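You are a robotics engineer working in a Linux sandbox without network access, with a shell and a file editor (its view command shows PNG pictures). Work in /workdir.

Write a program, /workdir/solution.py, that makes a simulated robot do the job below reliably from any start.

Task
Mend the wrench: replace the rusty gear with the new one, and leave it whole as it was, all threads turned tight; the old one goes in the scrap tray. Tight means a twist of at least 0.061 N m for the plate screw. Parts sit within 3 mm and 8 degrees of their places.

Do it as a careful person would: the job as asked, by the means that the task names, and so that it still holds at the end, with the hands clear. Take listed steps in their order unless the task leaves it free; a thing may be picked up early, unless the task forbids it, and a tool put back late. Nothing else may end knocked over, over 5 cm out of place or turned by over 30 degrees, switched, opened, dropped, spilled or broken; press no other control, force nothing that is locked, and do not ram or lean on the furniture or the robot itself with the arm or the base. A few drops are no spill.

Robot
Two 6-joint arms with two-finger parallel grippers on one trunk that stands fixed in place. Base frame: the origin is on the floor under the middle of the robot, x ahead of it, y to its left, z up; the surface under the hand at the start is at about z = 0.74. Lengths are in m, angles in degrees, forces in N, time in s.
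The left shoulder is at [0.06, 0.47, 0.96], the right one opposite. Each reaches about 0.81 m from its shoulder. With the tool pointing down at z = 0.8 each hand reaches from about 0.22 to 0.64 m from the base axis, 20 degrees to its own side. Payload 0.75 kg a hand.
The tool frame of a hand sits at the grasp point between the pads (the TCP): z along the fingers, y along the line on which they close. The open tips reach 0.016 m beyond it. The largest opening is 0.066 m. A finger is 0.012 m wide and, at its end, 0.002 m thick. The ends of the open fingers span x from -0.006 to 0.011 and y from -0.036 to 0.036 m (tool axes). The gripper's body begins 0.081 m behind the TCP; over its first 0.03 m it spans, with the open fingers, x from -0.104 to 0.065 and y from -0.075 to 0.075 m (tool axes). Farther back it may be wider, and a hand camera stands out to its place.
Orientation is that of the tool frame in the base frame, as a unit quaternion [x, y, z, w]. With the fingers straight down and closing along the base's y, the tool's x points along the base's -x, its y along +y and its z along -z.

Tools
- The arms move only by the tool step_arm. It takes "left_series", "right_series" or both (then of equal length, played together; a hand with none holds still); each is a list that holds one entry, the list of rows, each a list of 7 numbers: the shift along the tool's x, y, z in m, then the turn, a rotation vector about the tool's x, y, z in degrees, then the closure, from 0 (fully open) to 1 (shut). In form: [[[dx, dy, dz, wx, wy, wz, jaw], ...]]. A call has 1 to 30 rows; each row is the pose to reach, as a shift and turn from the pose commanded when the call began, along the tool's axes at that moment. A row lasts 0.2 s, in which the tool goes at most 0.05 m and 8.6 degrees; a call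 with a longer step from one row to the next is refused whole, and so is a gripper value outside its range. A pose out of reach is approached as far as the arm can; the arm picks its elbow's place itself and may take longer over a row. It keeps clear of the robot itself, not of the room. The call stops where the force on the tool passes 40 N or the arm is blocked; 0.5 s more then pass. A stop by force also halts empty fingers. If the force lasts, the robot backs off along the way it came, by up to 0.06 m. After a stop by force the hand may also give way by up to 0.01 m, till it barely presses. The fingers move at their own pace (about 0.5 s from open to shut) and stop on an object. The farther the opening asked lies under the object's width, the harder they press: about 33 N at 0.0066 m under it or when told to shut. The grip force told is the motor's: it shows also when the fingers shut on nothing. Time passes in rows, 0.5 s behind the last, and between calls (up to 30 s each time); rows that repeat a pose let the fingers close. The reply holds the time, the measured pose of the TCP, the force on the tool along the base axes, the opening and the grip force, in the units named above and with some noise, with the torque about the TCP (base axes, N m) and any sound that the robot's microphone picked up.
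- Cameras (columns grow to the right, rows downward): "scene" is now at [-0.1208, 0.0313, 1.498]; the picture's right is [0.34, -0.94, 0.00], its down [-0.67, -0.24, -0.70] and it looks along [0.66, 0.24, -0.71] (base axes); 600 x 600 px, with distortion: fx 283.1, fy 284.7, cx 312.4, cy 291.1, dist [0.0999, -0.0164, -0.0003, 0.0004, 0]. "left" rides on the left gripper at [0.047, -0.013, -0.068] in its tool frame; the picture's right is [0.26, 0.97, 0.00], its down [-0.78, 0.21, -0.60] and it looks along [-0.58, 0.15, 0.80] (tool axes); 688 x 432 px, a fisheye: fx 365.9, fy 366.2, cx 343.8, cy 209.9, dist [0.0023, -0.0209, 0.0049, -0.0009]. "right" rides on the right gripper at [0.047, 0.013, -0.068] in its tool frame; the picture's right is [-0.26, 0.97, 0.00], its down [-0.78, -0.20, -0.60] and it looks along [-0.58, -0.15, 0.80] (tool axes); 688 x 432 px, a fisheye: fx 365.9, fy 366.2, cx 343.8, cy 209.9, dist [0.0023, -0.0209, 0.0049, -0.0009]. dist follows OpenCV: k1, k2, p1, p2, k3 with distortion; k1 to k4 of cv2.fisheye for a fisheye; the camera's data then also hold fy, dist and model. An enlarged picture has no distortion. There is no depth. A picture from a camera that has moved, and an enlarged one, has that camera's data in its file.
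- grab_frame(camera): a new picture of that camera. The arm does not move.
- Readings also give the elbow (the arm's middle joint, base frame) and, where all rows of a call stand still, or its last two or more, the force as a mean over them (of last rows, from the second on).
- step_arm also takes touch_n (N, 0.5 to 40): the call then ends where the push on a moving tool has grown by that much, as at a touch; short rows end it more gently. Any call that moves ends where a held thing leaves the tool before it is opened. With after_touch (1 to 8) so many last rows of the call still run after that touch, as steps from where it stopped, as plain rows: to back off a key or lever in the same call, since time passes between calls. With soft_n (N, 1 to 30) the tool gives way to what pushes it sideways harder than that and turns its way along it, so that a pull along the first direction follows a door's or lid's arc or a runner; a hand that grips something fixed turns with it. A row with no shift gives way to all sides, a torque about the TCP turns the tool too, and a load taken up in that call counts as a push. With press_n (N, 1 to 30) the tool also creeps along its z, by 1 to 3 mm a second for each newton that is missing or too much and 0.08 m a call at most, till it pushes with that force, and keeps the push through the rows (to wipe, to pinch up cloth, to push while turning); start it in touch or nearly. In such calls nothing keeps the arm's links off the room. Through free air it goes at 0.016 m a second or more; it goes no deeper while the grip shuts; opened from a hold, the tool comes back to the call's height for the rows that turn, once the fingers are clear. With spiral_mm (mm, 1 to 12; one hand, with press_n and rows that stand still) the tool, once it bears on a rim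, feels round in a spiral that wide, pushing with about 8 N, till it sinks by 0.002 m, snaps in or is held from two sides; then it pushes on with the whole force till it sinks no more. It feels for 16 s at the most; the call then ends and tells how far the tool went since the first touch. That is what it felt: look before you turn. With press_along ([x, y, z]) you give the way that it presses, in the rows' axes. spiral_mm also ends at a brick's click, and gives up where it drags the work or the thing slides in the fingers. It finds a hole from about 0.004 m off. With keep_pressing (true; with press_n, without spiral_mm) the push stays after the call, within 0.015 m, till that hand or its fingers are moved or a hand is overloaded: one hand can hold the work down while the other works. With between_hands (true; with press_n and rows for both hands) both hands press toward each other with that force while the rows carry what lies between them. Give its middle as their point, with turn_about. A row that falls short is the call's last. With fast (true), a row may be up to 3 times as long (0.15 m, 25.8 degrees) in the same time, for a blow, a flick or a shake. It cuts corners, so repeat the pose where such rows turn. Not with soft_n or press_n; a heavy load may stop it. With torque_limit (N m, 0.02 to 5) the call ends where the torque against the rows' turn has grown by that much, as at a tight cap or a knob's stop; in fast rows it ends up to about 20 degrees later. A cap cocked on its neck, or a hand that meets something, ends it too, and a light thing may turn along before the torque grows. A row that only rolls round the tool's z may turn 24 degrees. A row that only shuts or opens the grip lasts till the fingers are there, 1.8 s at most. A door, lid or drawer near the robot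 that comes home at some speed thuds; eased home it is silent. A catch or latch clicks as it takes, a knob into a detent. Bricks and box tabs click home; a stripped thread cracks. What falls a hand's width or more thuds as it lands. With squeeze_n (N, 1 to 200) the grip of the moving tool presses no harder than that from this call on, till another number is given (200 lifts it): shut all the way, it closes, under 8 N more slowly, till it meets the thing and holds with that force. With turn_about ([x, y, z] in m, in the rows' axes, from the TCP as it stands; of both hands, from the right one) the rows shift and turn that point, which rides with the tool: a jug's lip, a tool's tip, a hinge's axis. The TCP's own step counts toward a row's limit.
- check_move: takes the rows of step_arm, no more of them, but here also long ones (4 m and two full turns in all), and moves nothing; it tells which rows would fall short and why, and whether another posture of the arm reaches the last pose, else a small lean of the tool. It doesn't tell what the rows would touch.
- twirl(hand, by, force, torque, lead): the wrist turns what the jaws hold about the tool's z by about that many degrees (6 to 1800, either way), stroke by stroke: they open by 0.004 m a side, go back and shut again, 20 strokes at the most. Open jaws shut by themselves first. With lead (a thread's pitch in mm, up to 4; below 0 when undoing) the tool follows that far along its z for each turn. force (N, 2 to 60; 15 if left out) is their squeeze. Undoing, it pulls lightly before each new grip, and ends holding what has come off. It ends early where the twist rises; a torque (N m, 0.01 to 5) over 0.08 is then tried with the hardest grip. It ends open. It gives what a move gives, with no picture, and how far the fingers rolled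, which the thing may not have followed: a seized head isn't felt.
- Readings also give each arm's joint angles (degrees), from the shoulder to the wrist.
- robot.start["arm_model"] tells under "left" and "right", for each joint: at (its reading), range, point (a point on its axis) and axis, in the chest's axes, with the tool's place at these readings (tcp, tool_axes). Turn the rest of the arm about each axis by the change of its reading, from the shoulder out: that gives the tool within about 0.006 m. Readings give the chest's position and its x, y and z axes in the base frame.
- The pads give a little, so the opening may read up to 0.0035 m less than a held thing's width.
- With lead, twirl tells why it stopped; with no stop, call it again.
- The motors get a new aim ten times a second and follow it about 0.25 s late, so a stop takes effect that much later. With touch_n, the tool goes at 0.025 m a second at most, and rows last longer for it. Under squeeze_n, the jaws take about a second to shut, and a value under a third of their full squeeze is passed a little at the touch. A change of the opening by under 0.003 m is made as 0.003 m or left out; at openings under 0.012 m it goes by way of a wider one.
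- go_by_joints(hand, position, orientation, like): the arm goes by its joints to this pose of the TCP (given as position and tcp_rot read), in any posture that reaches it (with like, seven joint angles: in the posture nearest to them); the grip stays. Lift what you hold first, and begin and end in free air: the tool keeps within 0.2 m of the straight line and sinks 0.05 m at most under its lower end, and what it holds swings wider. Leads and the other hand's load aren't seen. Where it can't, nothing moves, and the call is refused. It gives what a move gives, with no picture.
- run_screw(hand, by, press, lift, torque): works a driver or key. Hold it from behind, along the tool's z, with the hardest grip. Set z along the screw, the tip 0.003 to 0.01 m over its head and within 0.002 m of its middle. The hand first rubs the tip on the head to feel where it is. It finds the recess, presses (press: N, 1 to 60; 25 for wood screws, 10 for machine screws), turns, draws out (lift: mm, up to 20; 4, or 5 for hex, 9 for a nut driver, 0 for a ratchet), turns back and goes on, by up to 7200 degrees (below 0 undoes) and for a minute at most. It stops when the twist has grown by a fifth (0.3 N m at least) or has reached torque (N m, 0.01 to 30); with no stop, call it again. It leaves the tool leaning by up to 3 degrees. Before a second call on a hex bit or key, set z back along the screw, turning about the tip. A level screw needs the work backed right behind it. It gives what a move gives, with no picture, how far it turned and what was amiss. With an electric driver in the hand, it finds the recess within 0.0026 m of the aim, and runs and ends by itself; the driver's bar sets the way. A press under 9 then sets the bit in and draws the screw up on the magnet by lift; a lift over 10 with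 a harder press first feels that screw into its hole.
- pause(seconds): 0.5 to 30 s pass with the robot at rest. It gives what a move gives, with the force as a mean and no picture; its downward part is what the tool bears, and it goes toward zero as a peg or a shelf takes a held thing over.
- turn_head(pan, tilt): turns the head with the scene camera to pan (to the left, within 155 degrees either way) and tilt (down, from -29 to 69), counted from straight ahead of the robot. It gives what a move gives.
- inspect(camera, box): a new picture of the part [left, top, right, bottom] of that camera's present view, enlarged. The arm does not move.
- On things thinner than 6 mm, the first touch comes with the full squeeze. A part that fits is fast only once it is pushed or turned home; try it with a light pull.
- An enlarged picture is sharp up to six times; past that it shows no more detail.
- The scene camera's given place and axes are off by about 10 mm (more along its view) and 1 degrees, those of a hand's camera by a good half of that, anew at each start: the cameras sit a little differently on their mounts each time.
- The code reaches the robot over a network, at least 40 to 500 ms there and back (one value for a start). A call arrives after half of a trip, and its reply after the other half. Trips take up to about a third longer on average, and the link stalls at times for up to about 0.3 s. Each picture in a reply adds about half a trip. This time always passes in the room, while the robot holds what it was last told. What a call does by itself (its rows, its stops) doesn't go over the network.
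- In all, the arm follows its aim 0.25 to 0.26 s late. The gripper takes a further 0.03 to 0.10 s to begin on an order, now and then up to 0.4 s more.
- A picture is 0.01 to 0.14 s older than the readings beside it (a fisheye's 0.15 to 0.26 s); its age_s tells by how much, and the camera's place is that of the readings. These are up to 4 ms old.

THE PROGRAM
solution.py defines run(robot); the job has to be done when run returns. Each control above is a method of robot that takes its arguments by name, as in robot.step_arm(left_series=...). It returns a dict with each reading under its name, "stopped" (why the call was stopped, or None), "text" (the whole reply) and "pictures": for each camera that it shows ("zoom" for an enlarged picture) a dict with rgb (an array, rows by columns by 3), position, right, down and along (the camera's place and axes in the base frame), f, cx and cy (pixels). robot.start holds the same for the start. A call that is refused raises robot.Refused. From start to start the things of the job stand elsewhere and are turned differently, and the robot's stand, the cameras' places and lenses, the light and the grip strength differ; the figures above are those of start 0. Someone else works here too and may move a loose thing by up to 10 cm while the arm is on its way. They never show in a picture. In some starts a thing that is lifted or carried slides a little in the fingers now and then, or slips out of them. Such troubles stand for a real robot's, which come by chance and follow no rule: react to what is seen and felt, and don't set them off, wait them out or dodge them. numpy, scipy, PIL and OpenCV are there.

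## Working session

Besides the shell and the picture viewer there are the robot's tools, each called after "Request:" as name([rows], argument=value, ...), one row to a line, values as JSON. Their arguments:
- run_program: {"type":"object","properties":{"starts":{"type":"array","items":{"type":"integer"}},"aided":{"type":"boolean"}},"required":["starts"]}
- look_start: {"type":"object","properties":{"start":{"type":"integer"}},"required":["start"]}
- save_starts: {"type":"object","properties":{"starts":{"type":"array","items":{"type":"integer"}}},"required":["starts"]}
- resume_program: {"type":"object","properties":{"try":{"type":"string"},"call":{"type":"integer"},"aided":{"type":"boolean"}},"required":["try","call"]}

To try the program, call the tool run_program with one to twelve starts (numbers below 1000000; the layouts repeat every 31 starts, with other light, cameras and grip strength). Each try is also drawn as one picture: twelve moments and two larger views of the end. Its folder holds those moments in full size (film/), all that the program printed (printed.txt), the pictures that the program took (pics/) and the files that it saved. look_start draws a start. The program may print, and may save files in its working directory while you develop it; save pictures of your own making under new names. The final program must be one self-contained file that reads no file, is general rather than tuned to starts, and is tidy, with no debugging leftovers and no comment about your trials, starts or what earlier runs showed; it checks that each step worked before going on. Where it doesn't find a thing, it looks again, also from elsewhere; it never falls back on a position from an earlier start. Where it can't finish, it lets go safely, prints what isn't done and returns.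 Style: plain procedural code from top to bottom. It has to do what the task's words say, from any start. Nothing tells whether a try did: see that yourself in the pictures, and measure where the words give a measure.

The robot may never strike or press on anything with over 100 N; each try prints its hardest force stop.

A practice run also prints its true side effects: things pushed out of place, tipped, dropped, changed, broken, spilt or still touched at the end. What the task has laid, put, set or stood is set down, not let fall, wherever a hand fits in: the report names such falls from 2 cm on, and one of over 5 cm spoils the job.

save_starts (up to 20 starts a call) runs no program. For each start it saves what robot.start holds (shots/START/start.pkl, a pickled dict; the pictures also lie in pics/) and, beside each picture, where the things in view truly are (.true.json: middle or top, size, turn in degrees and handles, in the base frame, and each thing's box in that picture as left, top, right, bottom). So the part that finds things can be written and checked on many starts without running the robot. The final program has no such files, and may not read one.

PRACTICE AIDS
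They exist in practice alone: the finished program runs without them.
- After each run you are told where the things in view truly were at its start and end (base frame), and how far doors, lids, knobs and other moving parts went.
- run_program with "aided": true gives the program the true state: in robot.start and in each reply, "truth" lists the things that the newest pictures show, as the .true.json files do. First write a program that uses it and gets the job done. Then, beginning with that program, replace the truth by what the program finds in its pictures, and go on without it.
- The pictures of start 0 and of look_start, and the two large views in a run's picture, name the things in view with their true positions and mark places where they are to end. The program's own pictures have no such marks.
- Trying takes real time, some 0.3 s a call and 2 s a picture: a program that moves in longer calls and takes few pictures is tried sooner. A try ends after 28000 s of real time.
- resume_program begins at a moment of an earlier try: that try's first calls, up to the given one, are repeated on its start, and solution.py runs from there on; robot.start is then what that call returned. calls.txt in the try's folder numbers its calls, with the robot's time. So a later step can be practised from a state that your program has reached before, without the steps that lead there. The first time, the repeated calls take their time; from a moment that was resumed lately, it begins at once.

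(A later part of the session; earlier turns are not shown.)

```bash
cd /workdir && cat src/e_things.py src/b_shape.py src/c_fit.py
```

```text
# ---------------------------------------------------------------- the things of the job
# The board's frame has its origin on the mat under the gear's axis; the wrench's handle lies along -y.

MAT_EDGE = oblong(-123, 193, -428.5, 288) * MM
STEM = np.array([0, -29.25, 0]) * MM
BODY_TOP, PLATE_TOP = 28 * MM, 32 * MM


def block(x0, x1, y0, y1, height):
    return prism(oblong(x0, x1, y0, y1) * MM, 0, height * MM, WOOD, WOOD, WOOD, fillet=0.9 * MM)


def finger(side):
    tip = np.array([[-1.46, -0.06, 16], [8.57, -0.06, 16], [8.57, 1.64, 16], [-1.46, 1.64, 16]])
    root = tip + 40 * np.array([[-0.354, 0.099, -1], [0.115, 0.099, -1], [0.197, 0.446, -1], [-0.354, 0.446, -1]])
    heel = np.array([[-32, 0, -62], [22, 0, -62], [22, 45, -62], [-32, 45, -62], [18, 26, -30]])
    tip, root, heel = (c * [MM, side * MM, MM] for c in (tip, root, heel))
    normal = unit(np.cross(np.roll(tip, -1, 0) - tip, root - tip))
    normal *= np.sign(np.sum(normal * (tip - tip.mean(0)), 1))[:, None]
    edges = [edge(tip[i], tip[(i + 1) % 4], UP, normal[i], DARK, pitch=0.5 * MM) for i in range(4)]
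    edges += [edge(tip[i], root[i], normal[i - 1], normal[i], DARK, pitch=MM) for i in range(4)]
    return [piece(edges, np.vstack([tip, root])), piece([], np.vstack([root, heel]))]


def gear(outline, facet):
    angle = np.arange(96) * np.pi / 48
    zigzag = np.tile([21.77, 20.4], 48)[:, None] * np.stack([np.cos(angle), np.sin(angle)], 1)
    facets = [line_on_top(carry(yawed(yaw), [[out, -6, 0], [out, 6, 0]])[:, :2] * MM, z * MM, facet, 0.75 * MM, False)
              for yaw in (0, 90, 180, 270) for out, z in ((8.15, 55), (9.5, 53.6))]
    return [prism(oblong(-9.5, 9.5, -9.5, 9.5) * MM, 34 * MM, (54.8 if outline else 53.4) * MM, outline, outline, fillet=1.5 * MM),
            prism(disc(13.15 * MM, 24), 21.7 * MM, 34 * MM), prism(disc(20 * MM, 24), 0, 21.2 * MM),
            line_on_top(zigzag * MM, 21.7 * MM, facet), *facets]


BOARD = [line_on_top(MAT_EDGE, 0, MAT, pitch=8 * MM),
         block(32.65, 43.6, -8, 16, 11), block(-43.6, -32.65, -8, 16, 11), block(-10, 10, 32.7, 42.7, 11),
         block(14.8, 25.5, -247.4, -223.4, 11), block(-25.5, -14.8, -247.4, -223.4, 11),
         block(-10, 10, -282, -272, 11), block(83, 107, -270, -205, 9),
         block(-110, -50, 107, 113, 8), block(-110, -50, 167, 173, 8)]
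BODY = [prism(pear(32, 23, 45.1) * MM, 0, BODY_TOP, top=ANY, crease=ANY),
        prism(oblong(-14, 14, -270, -68) * MM, 0, 25 * MM),
        line_on_top(np.array([[-12.95, -24], [-12.95, -35.9], [12.95, -35.9], [12.95, -24]]) * MM, BODY_TOP, DARK, closed=False)]
PAWL = [prism(oblong(-2.35, 2.35, -3.6, 3.6) * MM, BODY_TOP, 41.2 * MM, top=ANY, side=ANY, crease=ANY, pitch=0.6 * MM),
        line_on_top(oblong(-1.55, 1.55, -2.8, 2.8) * MM, 42 * MM, ANY, pitch=0.6 * MM)]
PLATE = [prism(pear(30, 21, 45.1) * MM, 0, 4 * MM, top=ANY, foot=ANY), prism(disc(17.5 * MM, 24), 4 * MM, 12 * MM)]
LEVER = [prism(disc(7 * MM), 0.3 * MM, 13 * MM, RED, RED, fillet=0.5 * MM, pitch=MM),
         prism(np.array([[-2.4, -24.9], [2.4, -24.9], [3.95, -5], [-3.95, -5]]) * MM, 0.3 * MM, 13 * MM, RED, RED,
               fillet=0.5 * MM, pitch=MM)]
SCREW = [prism(disc(4.25 * MM, 32), 0, 4.5 * MM, top=ANY, side=ANY, foot=ANY, crease=ANY, fillet=0.4 * MM, pitch=0.5 * MM),
         prism(disc(2.45 * MM, 16), -12.5 * MM, 0, side=ANY, pitch=0.5 * MM), line_on_top(disc(2.15 * MM, 24), 4.5 * MM, ANY, 0.5 * MM)]
TRAY = [prism(np.vstack([disc(10 * MM, 16)[4 * i:4 * i + 4] + corner for i, corner in
                         enumerate(oblong(40, -40, 47.5, -47.5) * MM)]), 0, 28 * MM, top=RED, foot=RED, fillet=MM, pitch=3 * MM)]
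FINGERS = {side: finger(side) for side in (-1, 1)}
SHAPES = {"board": BOARD, "body": BODY, "pawl": PAWL, "plate": PLATE, "lever": LEVER, "tray": TRAY,
          "near screw": SCREW, "far screw": SCREW, "rusty gear": gear(RUST, NONE), "new gear": gear(NONE, ANY)}

# What each part of the whole wrench sits on, and where.
SEATS = {"pawl": ("body", STEM), "plate": ("body", UP * BODY_TOP), "lever": ("pawl", UP * PLATE_TOP),
         "rusty gear": ("body", UP * 6 * MM), "new gear": ("body", UP * 6 * MM),
         "near screw": ("plate", np.array([-12, -50, 4]) * MM), "far screw": ("plate", np.array([12, -50, 4]) * MM)}
SCREWS = ("near screw", "far screw")

# ---------------------------------------------------------------- shapes
# A shape is a list of pieces. A piece has edge samples (point, tangent, the normals of the two
# faces that meet there, fillet, look as an outline, look as a crease) and may hide what is behind it.

NONE, WOOD, MAT, RED, DARK, LIGHT, ANY, RUST = range(8)


def disc(radius, count=48):
    angle = (np.arange(count) + 0.5) * 2 * np.pi / count
    return radius * np.stack([np.cos(angle), np.sin(angle)], 1)


def oblong(x0, x1, y0, y1):
    return np.array([[x0, y0], [x1, y0], [x1, y1], [x0, y1]])


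def pear(big, small, length):
    """The outline round a circle at the origin and a smaller one that lies length along -y."""
    lean = np.arcsin((big - small) / length)
    upper = np.linspace(-lean, np.pi + lean, 40)
    lower = np.linspace(np.pi + lean, 2 * np.pi - lean, 30)
    return np.vstack([big * np.stack([np.cos(upper), np.sin(upper)], 1),
                      small * np.stack([np.cos(lower), np.sin(lower)], 1) - [0, length]])


def edge(a, b, first, second, outline, crease=NONE, fillet=0.0, pitch=1.5 * MM):
    a, b = np.asarray(a, float), np.asarray(b, float)
    count = int(np.linalg.norm(b - a) / pitch + 0.437) or 1
    points = a + (np.arange(count)[:, None] + 0.5) / count * (b - a)
    rest = np.r_[unit(b - a), first, second, fillet, outline, crease]
    return np.hstack([points, np.tile(rest, (count, 1))])


def piece(edges=(), corners=None):
    part = {"edges": np.vstack([np.zeros((0, 15)), *edges])}
    if corners is not None:
        part.update(corners=corners, planes=np.unique(ConvexHull(corners).equations.round(7), axis=0),
                    middle=corners.mean(0), reach=np.linalg.norm(corners - corners.mean(0), axis=1).max())
    return part


def bare(shape):
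    """The shape without edges: it only hides what is behind it."""
    return [{**part, **piece()} for part in shape]


def solids(shape):
    return [part for part in shape if "corners" in part]


def prism(outline, z0, z1, top=NONE, side=NONE, foot=NONE, crease=NONE, fillet=0.0, pitch=1.5 * MM):
    """An upright convex prism; top, side, foot and crease tell how those edges look."""
    along = unit(np.roll(outline, -1, 0) - outline)
    normal = np.stack([along[:, 1], -along[:, 0], 0 * along[:, 0]], 1)
    before = np.roll(normal, 1, 0)
    core = outline - fillet * ((normal + before) / (1 + np.sum(normal * before, 1))[:, None])[:, :2]
    low, high = z0 + fillet, z1 - fillet
    edges = []
    for a, b, n, m in zip(core, np.roll(core, -1, 0), normal, before):
        edges.append(edge([*a, high], [*b, high], UP, n, top, crease, fillet, pitch))
        edges.append(edge([*a, low], [*b, low], -UP, n, foot, NONE, fillet, pitch))
        edges.append(edge([*a, low], [*a, high], m, n, side, NONE, fillet, pitch))
    edges = [e for e in edges if e[0, 13] or e[0, 14]]
    return piece(edges, np.array([[*p, z] for p in outline for z in (z0, z1)]))


def line_on_top(outline, z, look, pitch=1.5 * MM, closed=True):
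    """A level line, such as a hole's rim; look tells how its inside differs from its outside."""
    edges = []
    for a, b in list(zip(outline, np.roll(outline, -1, 0)))[:None if closed else -1]:
        out = unit(np.array([b[1] - a[1], a[0] - b[0], 0]))
        edges.append(edge([*a, z], [*b, z], UP, unit(UP + 0.01 * out), NONE, look, 0.0, pitch))
    return piece(edges)


def facing_edges(shape, pose, eye):
    """The edge samples of a shape that face the eye: points, tangents, outward directions, looks."""
    table = np.vstack([p["edges"] for p in shape])
    points, tangent, first, second = (table[:, i:i + 3] for i in (0, 3, 6, 9))
    sight = unit(carry(inverse(pose), eye) - points)
    a, b = np.sum(sight * first, 1), np.sum(sight * second, 1)
    outline = (a > 0) != (b > 0)
    look = np.where(outline, table[:, 13], np.where(a > 0, table[:, 14], NONE)).astype(int)
    out = unit(np.cross(tangent, sight))
    out *= np.sign(np.sum(out * np.where(outline[:, None], first + second, second - first), 1))[:, None]
    points = points + table[:, 12:13] * np.where(outline[:, None], out, unit(first + second))
    return carry(pose, points), tangent @ pose[:3, :3].T, out @ pose[:3, :3].T, look


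def hidden(points, eye, shape, pose):
    """Which points lie behind the shape, seen from the eye."""
    back = inverse(pose)
    points, eye = carry(back, points), carry(back, eye)
    ray = eye - points
    sight = unit(ray)
    result = np.zeros(len(points), bool)
    for part in solids(shape):
        to_eye = eye - part["middle"]
        near = np.flatnonzero((sight @ to_eye) ** 2 > to_eye @ to_eye - part["reach"] ** 2)
        if not len(near):
            continue
        height = points[near] @ part["planes"][:, :3].T + part["planes"][:, 3]
        rate = ray[near] @ part["planes"][:, :3].T + 1e-15
        crossing = -height / rate
        enter = np.where(rate < 0, crossing, 0).max(1, initial=0)
        leave = np.where(rate > 0, crossing, 1).min(1, initial=1)
        result[near] |= enter < leave
    return result


# ---------------------------------------------------------------- fitting shapes to pictures

def edge_strength(strip, look):
    """How much each place along the strips (inside to outside) looks like the wanted edge, 0 to 1."""
    slope = gaussian_filter1d(strip, 1.0, axis=1, order=1, mode="nearest")
    padded = np.pad(strip, ((0, 0), (3, 3), (0, 0)), mode="edge")
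    inner, outer = padded[:, :-6] + 4, padded[:, 6:] + 4
    level = np.maximum(inner.mean(2), outer.mean(2)) + 12
    red, green, blue = np.moveaxis(slope, 2, 0)
    light = slope.mean(2)
    warm_in, warm_out = (np.log(c[..., 0] / c[..., 2]) for c in (inner, outer))
    red_in, red_out = (np.log(c[..., 0] / c[..., 1]) for c in (inner, outer))
    size = np.linalg.norm(slope, axis=2) / np.sqrt(3)
    choices = {WOOD: (0.6 * (blue - red), (warm_in > 0.05) & (warm_out < 0.05)),
               MAT: (0.6 * (red - blue), (warm_in < -0.1) & (warm_out > warm_in + 0.2)),
               RED: (0.6 * (green - red), (red_in > 0.55) & (inner[..., 0] > 35)),
               RUST: (0.7 * (blue - red), (warm_in > 0.25) & (warm_out < warm_in - 0.2)),
               DARK: (light, True), LIGHT: (-light, True), ANY: (size, True)}
    response = np.zeros(size.shape)
    strength = np.zeros(size.shape)
    for kind, (value, fits) in choices.items():
        rows = look == kind
        response[rows] = value[rows]
        contrast = np.maximum(value * fits / level, 0)[rows]
        strength[rows] = contrast ** 2 / (contrast ** 2 + 0.06 ** 2)
    return response, strength


def edge_candidates(image, pixels, normals, look, reach):
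    """For each sample, the offsets (px) and strengths of the likeliest edges along its normal."""
    steps = np.arange(-reach - 2, reach + 3)
    across = normals[:, ::-1] * [1, -1]
    strip = 0
    for aside in (-2, -1, 0, 1, 2):
        at = (pixels + aside * across)[:, None] + steps[:, None] * normals[:, None]
        strip = strip + cv2.remap(image, at.astype(np.float32), None, cv2.INTER_LINEAR,
                                  borderMode=cv2.BORDER_REPLICATE) / 5
    response, strength = edge_strength(strip, look)
    strength[(response < maximum_filter1d(response, 3, axis=1)) | (strength < 0.08)] = 0
    strength[:, :2] = strength[:, -2:] = 0
    best = np.clip(np.argsort(-strength, 1)[:, :4], 1, len(steps) - 2)
    left, mid, right = (np.take_along_axis(response, best + i, 1) for i in (-1, 0, 1))
    fine = np.clip(0.5 * (right - left) / np.maximum(2 * mid - left - right, 1e-6), -0.5, 0.5)
    return steps[best] + fine, np.take_along_axis(strength, best, 1)


def samples_in_view(picture, camera, shape, pose, blockers):
    """The edge samples that the picture should show, with their pixels, normals and pixel gradients."""
    if not shape:
        return None
    eye = camera[:3, 3]
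    points, tangent, out, look = facing_edges(shape, pose, eye)
    back = inverse(camera)
    pixels = project(picture, carry(back, points))
    size = np.array(picture["rgb"].shape[1::-1])
    index = np.flatnonzero((look != NONE) & np.all((pixels > 4) & (pixels < size - 5), 1)
                           & (carry(back, points)[:, 2] > 0.01))
    margin = np.linalg.norm(points[index] - eye, axis=1)[:, None] * 3 / picture["f"] * out[index]
    lifted = points[index] + 1.5 * MM * unit(eye - points[index])
    covered = np.zeros(len(index), bool)
    for other, other_pose in blockers:
        outside, inside = np.split(hidden(np.vstack([lifted + margin, lifted - margin]), eye, other, other_pose), 2)
        covered |= outside if other_pose is pose else outside | inside
    index = index[~covered]
    if not len(index):
        return None
    points, pixels = points[index], pixels[index]
    slopes = np.stack([project(picture, carry(back, points + 1e-5 * axis)) - pixels for axis in np.eye(3)], 2) / 1e-5
    normals = unit(np.einsum("nij,nj->ni", slopes, tangent[index]))[:, ::-1] * [1, -1]
    normals *= np.sign(np.einsum("ni,nij,nj->n", normals, slopes, out[index]))[:, None]
    keep = np.sort(np.unique(np.c_[pixels // 4, np.round(normals)].astype(int), axis=0, return_index=True)[1])
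    return {"points": points[keep], "pixels": pixels[keep], "normals": normals[keep],
            "look": look[index][keep], "gradient": np.einsum("ni,nij->nj", normals, slopes)[keep]}


def settle(rows, offsets, strengths, step, widths):
    """Soft matching of samples to edges, from wide to narrow; step is in units of the prior."""
    for width in widths:
        miss = offsets - (rows @ step)[:, None]
        weight = strengths * np.exp(-0.5 * (miss / width) ** 2)
        weight /= weight.sum(1, keepdims=True) + 0.25
        noise = max(2.0, width) ** 2
        normal = rows.T @ (rows * weight.sum(1)[:, None]) / noise + np.eye(len(step))
        step = np.linalg.solve(normal, rows.T @ (weight * offsets).sum(1) / noise)
    miss = offsets - (rows @ step)[:, None]
    match = (strengths * np.exp(-0.5 * (miss / widths[-1]) ** 2)).max(1)
    return step, normal, match


def best_step(rows, offsets, strengths, step, doubt):
    """The step that puts most samples on edges, tried from several draws of the prior."""
    widths = np.geomspace(max(doubt / 2, 1.5), 1.0, 9)
    starts = [step]
    if doubt > 3:
        draws = np.random.default_rng(0).normal(size=(1500, len(step)))
        some = slice(None, None, len(rows) // 250 + 1)
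        miss = offsets[some] - (draws @ rows[some].T)[:, :, None]
        score = (strengths[some] / (1 + (miss / (doubt / 4)) ** 2)).max(2).sum(1)
        starts += list(draws[np.argsort(-score)[:8]])
    results = [settle(rows, offsets, strengths, s, widths if i == 0 else widths[2:]) for i, s in enumerate(starts)]
    return max(results, key=lambda r: r[2].sum() - r[0] @ r[0])


def root_of(covariance):
    values, vectors = np.linalg.eigh(covariance)
    keep = values > 1e-12
    return vectors[:, keep] * np.sqrt(values[keep])


def poses_after(things, roots, step):
    """Each thing's pose on the board after the step, and the axes of what it is on."""
    poses, axes = {None: frame()}, {}
    while len(axes) < len(things):
        for name, thing in things.items():
            if name not in poses and thing["on"] in poses:
                poses[name] = poses[thing["on"]] @ nudged(thing["pose"], roots[name] @ step)
                axes[name] = poses[thing["on"]][:3, :3]
    return poses, axes


def pixel_slopes(seen, name, things, roots, poses, axes):
    """How the samples move across their edges with the step, if they are fixed to this thing."""
    rows = 0
    while name is not None:
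        lever = np.cross(seen["points"] - poses[name][:3, 3], seen["gradient"])
        rows = rows + np.hstack([seen["gradient"] @ axes[name], lever @ axes[name]]) @ roots[name]
        name = things[name]["on"]
    return rows


def fit(pictures, things):
    """Fit the poses of the things to pictures taken by the thing named "camera", or from their own "eye".

    A thing has a shape, the name of the thing it is on, its pose there and a doubt (covariance).
    Returns for each its pose and doubt, how many samples were shown, and the share that met an edge.
    """
    images = [p["rgb"].astype(np.float32) for p in pictures]
    roots = dict(zip(things, np.split(block_diag(*[root_of(t["doubt"]) for t in things.values()]), len(things))))
    step = np.zeros(roots["camera"].shape[1])
    normal, owners, match, doubt = np.eye(len(step)), np.array([""]), np.zeros(1), None
    for _ in range(7):
        poses, axes = poses_after(things, roots, step)
        blockers = [(t["shape"], poses[n]) for n, t in things.items() if t["shape"]]
        batches = []
        for picture, image in zip(pictures, images):
            for name, thing in things.items():
                seen = samples_in_view(picture, picture.get("eye", poses["camera"]), thing["shape"], poses[name], blockers)
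                if seen:
                    rows, own = (pixel_slopes(seen, n, things, roots, poses, axes) for n in (name, "camera"))
                    batches.append((name, image, seen, rows - own))
        if not batches:
            break
        rows = np.vstack([b[3] for b in batches])
        owners = np.concatenate([[b[0]] * len(b[3]) for b in batches])
        doubts = [doubt or np.median(np.linalg.norm(b[3], axis=1)) for b in batches]
        found = [edge_candidates(image, seen["pixels"], seen["normals"], seen["look"], int(np.clip(2.5 * d, 5, 90)))
                 for (_, image, seen, _), d in zip(batches, doubts)]
        offsets = np.vstack([f[0] for f in found]) + (rows @ step)[:, None]
        before = step
        step, normal, match = best_step(rows, offsets, np.vstack([f[1] for f in found]), step, max(doubts))
        moved = np.abs(rows @ (step - before)).max()
        if moved < 1 and max(doubts) <= 3:
            break
        doubt = min(max(doubts) / 2, max(moved / 3, 2))
    covariance = np.linalg.inv(normal)
    return {name: {"pose": nudged(thing["pose"], roots[name] @ step),
                   "doubt": roots[name] @ covariance @ roots[name].T,
                   "shown": int(np.sum(owners == name)),
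                   "share": np.sum(match[owners == name] > 0.2) / max(np.sum(owners == name), 20)}
            for name, thing in things.items()}
```

```bash
cd /workdir && cat dev/devkit.py dev/mk.py dev/x20.py dev/lib.py dev/ov.py dev/plot.py; ls runs | tail -30
```

```text
# ================================================================ development only
import pickle, builtins, time, os
np.set_printoptions(precision=2, suppress=True, linewidth=220)
_f = open('log.txt', 'w')
U6 = np.repeat([MM, DEG], 3)
DEV = SimpleNamespace(quiet=False, calls=0, n=0, verbose=True, truth=None, keep=True, last=-1, rec=[])
def log(*a): builtins.print('[%d]' % DEV.calls, *a, file=_f, flush=True)
def p6(T, ref=None): return (gap(T, frame() if ref is None else ref) / U6).round(2)
def t6(T):
    P = T @ DOWN; yaw = np.arctan2(P[1, 0], P[0, 0]) / DEG
    return np.r_[p6(P @ yawed(-yaw))[:5], round(yaw, 1)]
def _dots(im, uv, col, r=.8):
    for u in uv:
        if np.all(np.abs(u) < 5000): cv2.circle(im, (int(u[0]*16), int(u[1]*16)), int(r*16), col, -1, cv2.LINE_AA, 4)
def fitted(things, res):
    T = {n: {**t, 'pose': res[n]['pose']} for n, t in things.items()}
    return poses_after(T, {n: np.zeros((6, 1)) for n in T}, np.zeros(1))[0]
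def overlay(pic, things, res):
    im = (255*(pic['rgb']/255.)**.7).astype(np.uint8)
    poses = fitted(things, res)
    bl = [(t['shape'], poses[n]) for n, t in things.items()]
    for n, t in things.items():
        s = samples_in_view(pic, poses['camera'], t['shape'], poses[n], bl)
        if s:
            o, st = edge_candidates(pic['rgb'].astype(np.float32), s['pixels'], s['normals'], s['look'], 5)
            ok = (st*np.exp(-.5*o**2)).max(1) > .2
            _dots(im, s['pixels'][ok], (0, 255, 0)); _dots(im, s['pixels'][~ok], (255, 0, 255))
    return im
_fit = fit
def fit(pictures, things):
    t0 = time.process_time(); result = _fit(pictures, things); t0 = time.process_time() - t0
    if not DEV.verbose or DEV.quiet: return result
    cam, prior = result['camera']['pose'], things['camera']['pose']
    at = frame([0, 0, .12])
    log('fit %.1fs' % t0, 'cam', p6(cam @ at, prior @ at), ' '.join('%s %d%%/%d' % (n, 100*r['share'], r['shown']) for n, r in result.items() if r['shown']))
    for n, t in things.items():
        if t['doubt'].any() and n != 'camera' and result[n]['shown']:
            P = result[n]['pose']
            log('    ', n, 'on', t['on'], p6(DOWN @ P if t['on'] == 'hand' else P), 'sd', np.sqrt(np.diag(result[n]['doubt'])) / U6)
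    if DEV.keep:
        DEV.n = DEV.n + 1 if DEV.last == DEV.calls else 0; DEV.last = DEV.calls
        if DEV.n == 0: pickle.dump(pictures, open('pic_%04d.pkl' % DEV.calls, 'wb'))
        pickle.dump(dict(result=result, things={n: {k: v for k, v in t.items() if k != 'shape'} for n, t in things.items()}), open('fit_%04d_%d.pkl' % (DEV.calls, DEV.n), 'wb'))
    return result
def _logged(f):
    def g(*a, **k):
        r = f(*a, **k); state(f.__name__ + (' miss %s' % (miss(a[0])[:3] / MM).round(1) if f.__name__ in ('steer', 'glide') else '')); return r
    return g
steer, glide, roll, set_jaws, relax = map(_logged, (steer, glide, roll, set_jaws, relax))
_identify = identify
def identify(name, on, guesses, doubt, views=None):
    DEV.quiet = True; t0 = time.process_time(); R = []
    global fit
    f0 = fit
    def f(p, t):
        r = f0(p, t); R.append(r[name]); return r
    fit = f
    try: ok = _identify(name, on, guesses, doubt, views)
    finally: fit = f0; DEV.quiet = False
    sc = np.array([r['shown'] * (r['share'] - .4) for r in R]); o = np.argsort(-sc)[:4]
    log('identify', name, ok, len(R), 'guesses %.1fs' % (time.process_time() - t0), o, sc[o].round(), *([p6(R[o[0]]['pose']), '%d%%/%d' % (100 * R[o[0]]['share'], R[o[0]]['shown'])] if R else []))
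    return ok
def _traced(f):
    def g(*a, **k):
        log('>>', f.__name__, *[x if isinstance(x, (str, int, float)) else getattr(x, '__name__', '') for x in a], k or ''); r = f(*a, **k)
        if r is not None: log('<<', f.__name__, [p6(x)[[0, 1, 5]] for x in r] if f.__name__ == 'patches' else r)
        return r
    return g
for _n in 'take find find_ball set_down seat park scrap draw_off release stroke stand_up drive_home inspect_screws ball_contrasts patches reach_screw'.split():
    if _n in globals(): globals()[_n] = _traced(globals()[_n])
class Spy:
    def __init__(self, robot): self.r = robot; self.start = robot.start; self.Refused = robot.Refused
    def __getattr__(self, name):
        def f(**kw):
            r = getattr(self.r, name)(**kw); DEV.calls += 1
            if r.get('truth'): DEV.truth = r['truth']
            extra = [l for l in r['text'].split('\n') if l and not l.startswith(('t:', 'left_', 'right_', 'chest', 'head pan', 'stops so far', 'stopped in', 'left joints allow', 'right joints allow'))]
            if 'left_position' in r and (r['stopped'] or extra): log(name, 'STOP' if r['stopped'] else '', r['stopped'], extra)
            return r
        return f
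def state(tag=''):
    r = cell.reading; q = read_angles()
    DEV.rec.append((DEV.calls, tag.split()[0] if tag else '', q, angles_for(cell.arms['left'], cell.command['left'], q) - q, r.get('left_mean force', r['left_contact_force']), r['left_wrist_torque'], r['stopped'], held()))
    if len(DEV.rec) % 10 == 0: pickle.dump(DEV.rec, open('rec.pkl', 'wb'))
    log(tag, 't', r['t'], 'tool', t6(tool_pose()), 'lag', (angles_for(cell.arms['left'], cell.command['left'], q) - q) / DEG, 'F', r.get('left_mean force', r['left_contact_force']), 'T', r['left_wrist_torque'], 'w', r['left_width'], r['left_finger_force'])
def checkpoint(name):
    d = {k: v for k, v in vars(cell).items() if k not in ('robot', 'reading', 'pictures', 'views', 'overview')}
    d['reading'] = {k: v for k, v in cell.reading.items() if k != 'pictures'}
    pickle.dump((DEV.calls, d), open('cp_%s.pkl' % name, 'wb')); log('CHECKPOINT', name)
def restore(robot):
    robot = Spy(robot); blob = BLOBS[min(BLOBS, key=lambda t: abs(t - robot.start['t']))]
    import base64, zlib
    DEV.calls, d = pickle.loads(zlib.decompress(base64.b64decode(blob))); vars(cell).update(d); cell.robot = robot
def truth(names=None, cam='scene'):
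    r = cell.robot.grab_frame(camera=cam); T = r.get('truth')
    if isinstance(T, dict): T = T.get('things', T)
    for t in T or []:
        if t['name'] == 'blue work board': DEV.x0 = t['centre'][0] - .035
    log('   truth', '; '.join('%s (%.0f %.0f %.0f) y%.0f t%.0f' % (t['name'].replace('ratchet cover ', '').replace('red reversing ', ''), (t['centre'][0] - getattr(DEV, 'x0', 0)) / MM, (t['centre'][1] - .088) / MM, (t['foot_top_z'][0] - .752) / MM, (t['yaw'] + 270) % 360 - 180, t['tilt'])
        for t in T or [] if 'centre' in t and not any(n in t['name'] for n in ('board', 'leaflet', 'hex')) and (names is None or any(n in t['name'] for n in names))))
def snap(point=None, radius=.03):
    p = cell.robot.grab_frame(camera='left')['pictures']['left']
    if point is not None: enlarged('left', p, camera_model(read_angles())[0], point, radius)
import sys,glob,base64,zlib,pickle
# usage: mk.py experiment.py [checkpoint.pkl ...]
src=''.join(open(f).read() for f in sorted(glob.glob('/workdir/src/*.py')))
src+=open('/workdir/dev/devkit.py').read()
B={}
for f in sys.argv[2:]:
    b=open(f,'rb').read(); n,d=pickle.loads(b); print(f,'resume at call',n,'t',d['reading']['t'])
    B[d['reading']['t']]=base64.b64encode(zlib.compress(b)).decode()
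src+='BLOBS = %r\n'%B
src+=open(sys.argv[1]).read()
open('/workdir/solution.py','w').write(src); compile(src,'s','exec')
def step(tag): log('=====',tag,'t',cell.reading['t'],'slack',cell.slack/DEG); truth(); checkpoint(tag)
_stroke=stroke
def stroke(name,deg,**k):
    r=_stroke(name,deg,**k)
    if deg>0: truth(['screw'],'left')
    return r
STEPS=[('survey',lambda:survey()),('lever',lambda:move('lever',park)),('plate',lambda:move('plate',park)),
  ('rusty',lambda:(find('tray'),move('rusty gear',scrap))),('gear',lambda:move('new gear',seat)),('covered',lambda:move('plate',seat)),
  ('tight',lambda:tighten_screws()),('done',lambda:move('lever',seat))]
def run(robot):
    todo=STEPS
    if BLOBS:
        restore(robot); todo=STEPS[[n for n,_ in STEPS].index(cell.step)+1:]
    else: wake(Spy(robot))
    try:
        for cell.step,f in todo: f(); step(cell.step)
        travel(upright([-.03,0,.12],0),WIDEST); look([0,-.02,.03],.06); stand_back('left')
    except Exception as e:
        import traceback; log(traceback.format_exc()); truth(); snap()
    pickle.dump(DEV.rec, open('rec.pkl', 'wb'))
import sys,pickle,json,time,glob
for f in sorted(glob.glob('/workdir/src/*.py')): exec(compile(open(f).read(),f,'exec'))
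import os; os.chdir('/tmp'); exec(open('/workdir/dev/devkit.py').read()); os.chdir('/workdir')
sys.path.insert(0,'/workdir/dev')
from geo import save,tile,dots,loadpic
np.set_printoptions(precision=2, suppress=True, linewidth=200)
def log(*a): print(*a)
DEV.verbose=False
DEV.keep=False
def oldfit(run,n): return pickle.load(open(glob.glob(f'/workdir/runs/{run}*/fit_{n:04d}.pkl')[0],'rb'))
def rect(pic,cam,pose,z,x0,x1,y0,y1,res=.1,step=5):
    P=grid(x0*MM,x1*MM,y0*MM,y1*MM,z*MM,res*MM)
    uv=project(pic,carry(inverse(cam)@pose,P)).astype(np.float32)
    im=cv2.remap((255*(pic['rgb']/255.)**.6).astype(np.uint8),uv,None,cv2.INTER_CUBIC)
    for x in range(int(np.ceil(x0/step))*step,int(x1),step):
        for y in range(int(np.ceil(y0/step))*step,int(y1),step):
            dots(im,[np.array([(y-y0)/res,(x-x0)/res])],(255,255,0) if x==0 or y%25==0 else (0,255,0),1)
    return im

def rundir(run): return glob.glob(f'/workdir/runs/{run}' if '_' in run else f'/workdir/runs/{run}_*')[0]
def loadfit(run,n,k=0):
    d=pickle.load(open(f'{rundir(run)}/fit_{n:04d}_{k}.pkl','rb')); d['pictures']=pickle.load(open(f'{rundir(run)}/pic_{n:04d}.pkl','rb'))
    for name,t in d['things'].items():
        if name.startswith('finger'):
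            t['shape']=[p if t['on'] is None else {**p,**piece()} for p in FINGERS[int(name.split()[1])]]
        else: t['shape']=SHAPES.get(name,[])
    return d
def loadcp(run,name):
    n,d=pickle.load(open(f'{rundir(run)}/cp_{name}.pkl','rb')); vars(cell).update(d)
def sheet(ims,cols=3,size=520,labels=None):
    ims=[cv2.resize(im,(size,int(size*im.shape[0]/im.shape[1])),interpolation=cv2.INTER_AREA) for im in ims]
    h=max(im.shape[0] for im in ims); W=np.zeros((h*((len(ims)+cols-1)//cols),cols*size,3),np.uint8)
    for i,im in enumerate(ims):
        if labels: cv2.putText(im,str(labels[i]),(3,14),0,.5,(255,255,0),1,cv2.LINE_AA)
        W[i//cols*h:i//cols*h+im.shape[0],i%cols*size:(i%cols+1)*size]=im
    cv2.imwrite('/workdir/pics/m.png',W[...,::-1])
exec(open('/workdir/dev/lib.py').read())
# ov.py cols size run:call[:k[:pic]] ...   (r prefix = refit)
ims=[]; run=None
for a in sys.argv[3:]:
    if '_' in a: run=a; continue
    re=a.startswith('r'); p=[int(v) for v in a.lstrip('r').split(':')]+[0,-1][a.count(':'):]
    d=loadfit(run,p[0],p[1]); res=fit(d['pictures'],d['things']) if re else d['result']
    ims.append((run+' '+a,overlay(d['pictures'][p[2]],d['things'],res)))
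sheet([i for _,i in ims],int(sys.argv[1]),int(sys.argv[2]),[l for l,_ in ims])
import numpy as np, cv2
COL=[(255,80,80),(80,255,80),(90,160,255),(255,255,0),(255,0,255),(0,255,255)]
def plot(panels,w=1500,h=150,out='/workdir/pics/m.png'):
    im=np.zeros((h*len(panels),w,3),np.uint8)
    for i,(title,curves) in enumerate(panels):
        A=np.concatenate([np.ravel(c) for c in curves]); lo,hi=np.nanmin(A),np.nanmax(A); pad=(hi-lo)*.08+1e-9; lo-=pad; hi+=pad
        Y=lambda v:(i*h+(hi-np.asarray(v))/(hi-lo)*(h-1))
        cv2.line(im,(0,i*h),(w,i*h),(120,120,120))
        if lo<0<hi: cv2.line(im,(0,int(Y(0))),(w,int(Y(0))),(60,60,60))
        for c,col in zip(curves,COL):
            P=np.c_[np.linspace(5,w-5,len(c)),Y(c)].astype(np.int32); cv2.polylines(im,[P],False,col,1,cv2.LINE_AA)
            for p in P: cv2.circle(im,tuple(map(int,p)),2,col,-1)
        cv2.putText(im,'%s [%.2f, %.2f]'%(title,lo,hi),(3,i*h+14),0,.45,(255,255,255),1,cv2.LINE_AA)
    cv2.imwrite(out,im[...,::-1])
007_start0
008_start3
009_start3
010_start3
011_start3
012_start3
013_start3
014_start3
015_start3
016_start3
017_start3
018_start3
019_start3
020_start3
021_start0
021_start6
022_start0
023_start0
023_start3
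023_start6
024_start6
025_start6
026_start2
026_start6
027_start2
027_start6
028_start0
028_start1
028_start2
028_start3
```

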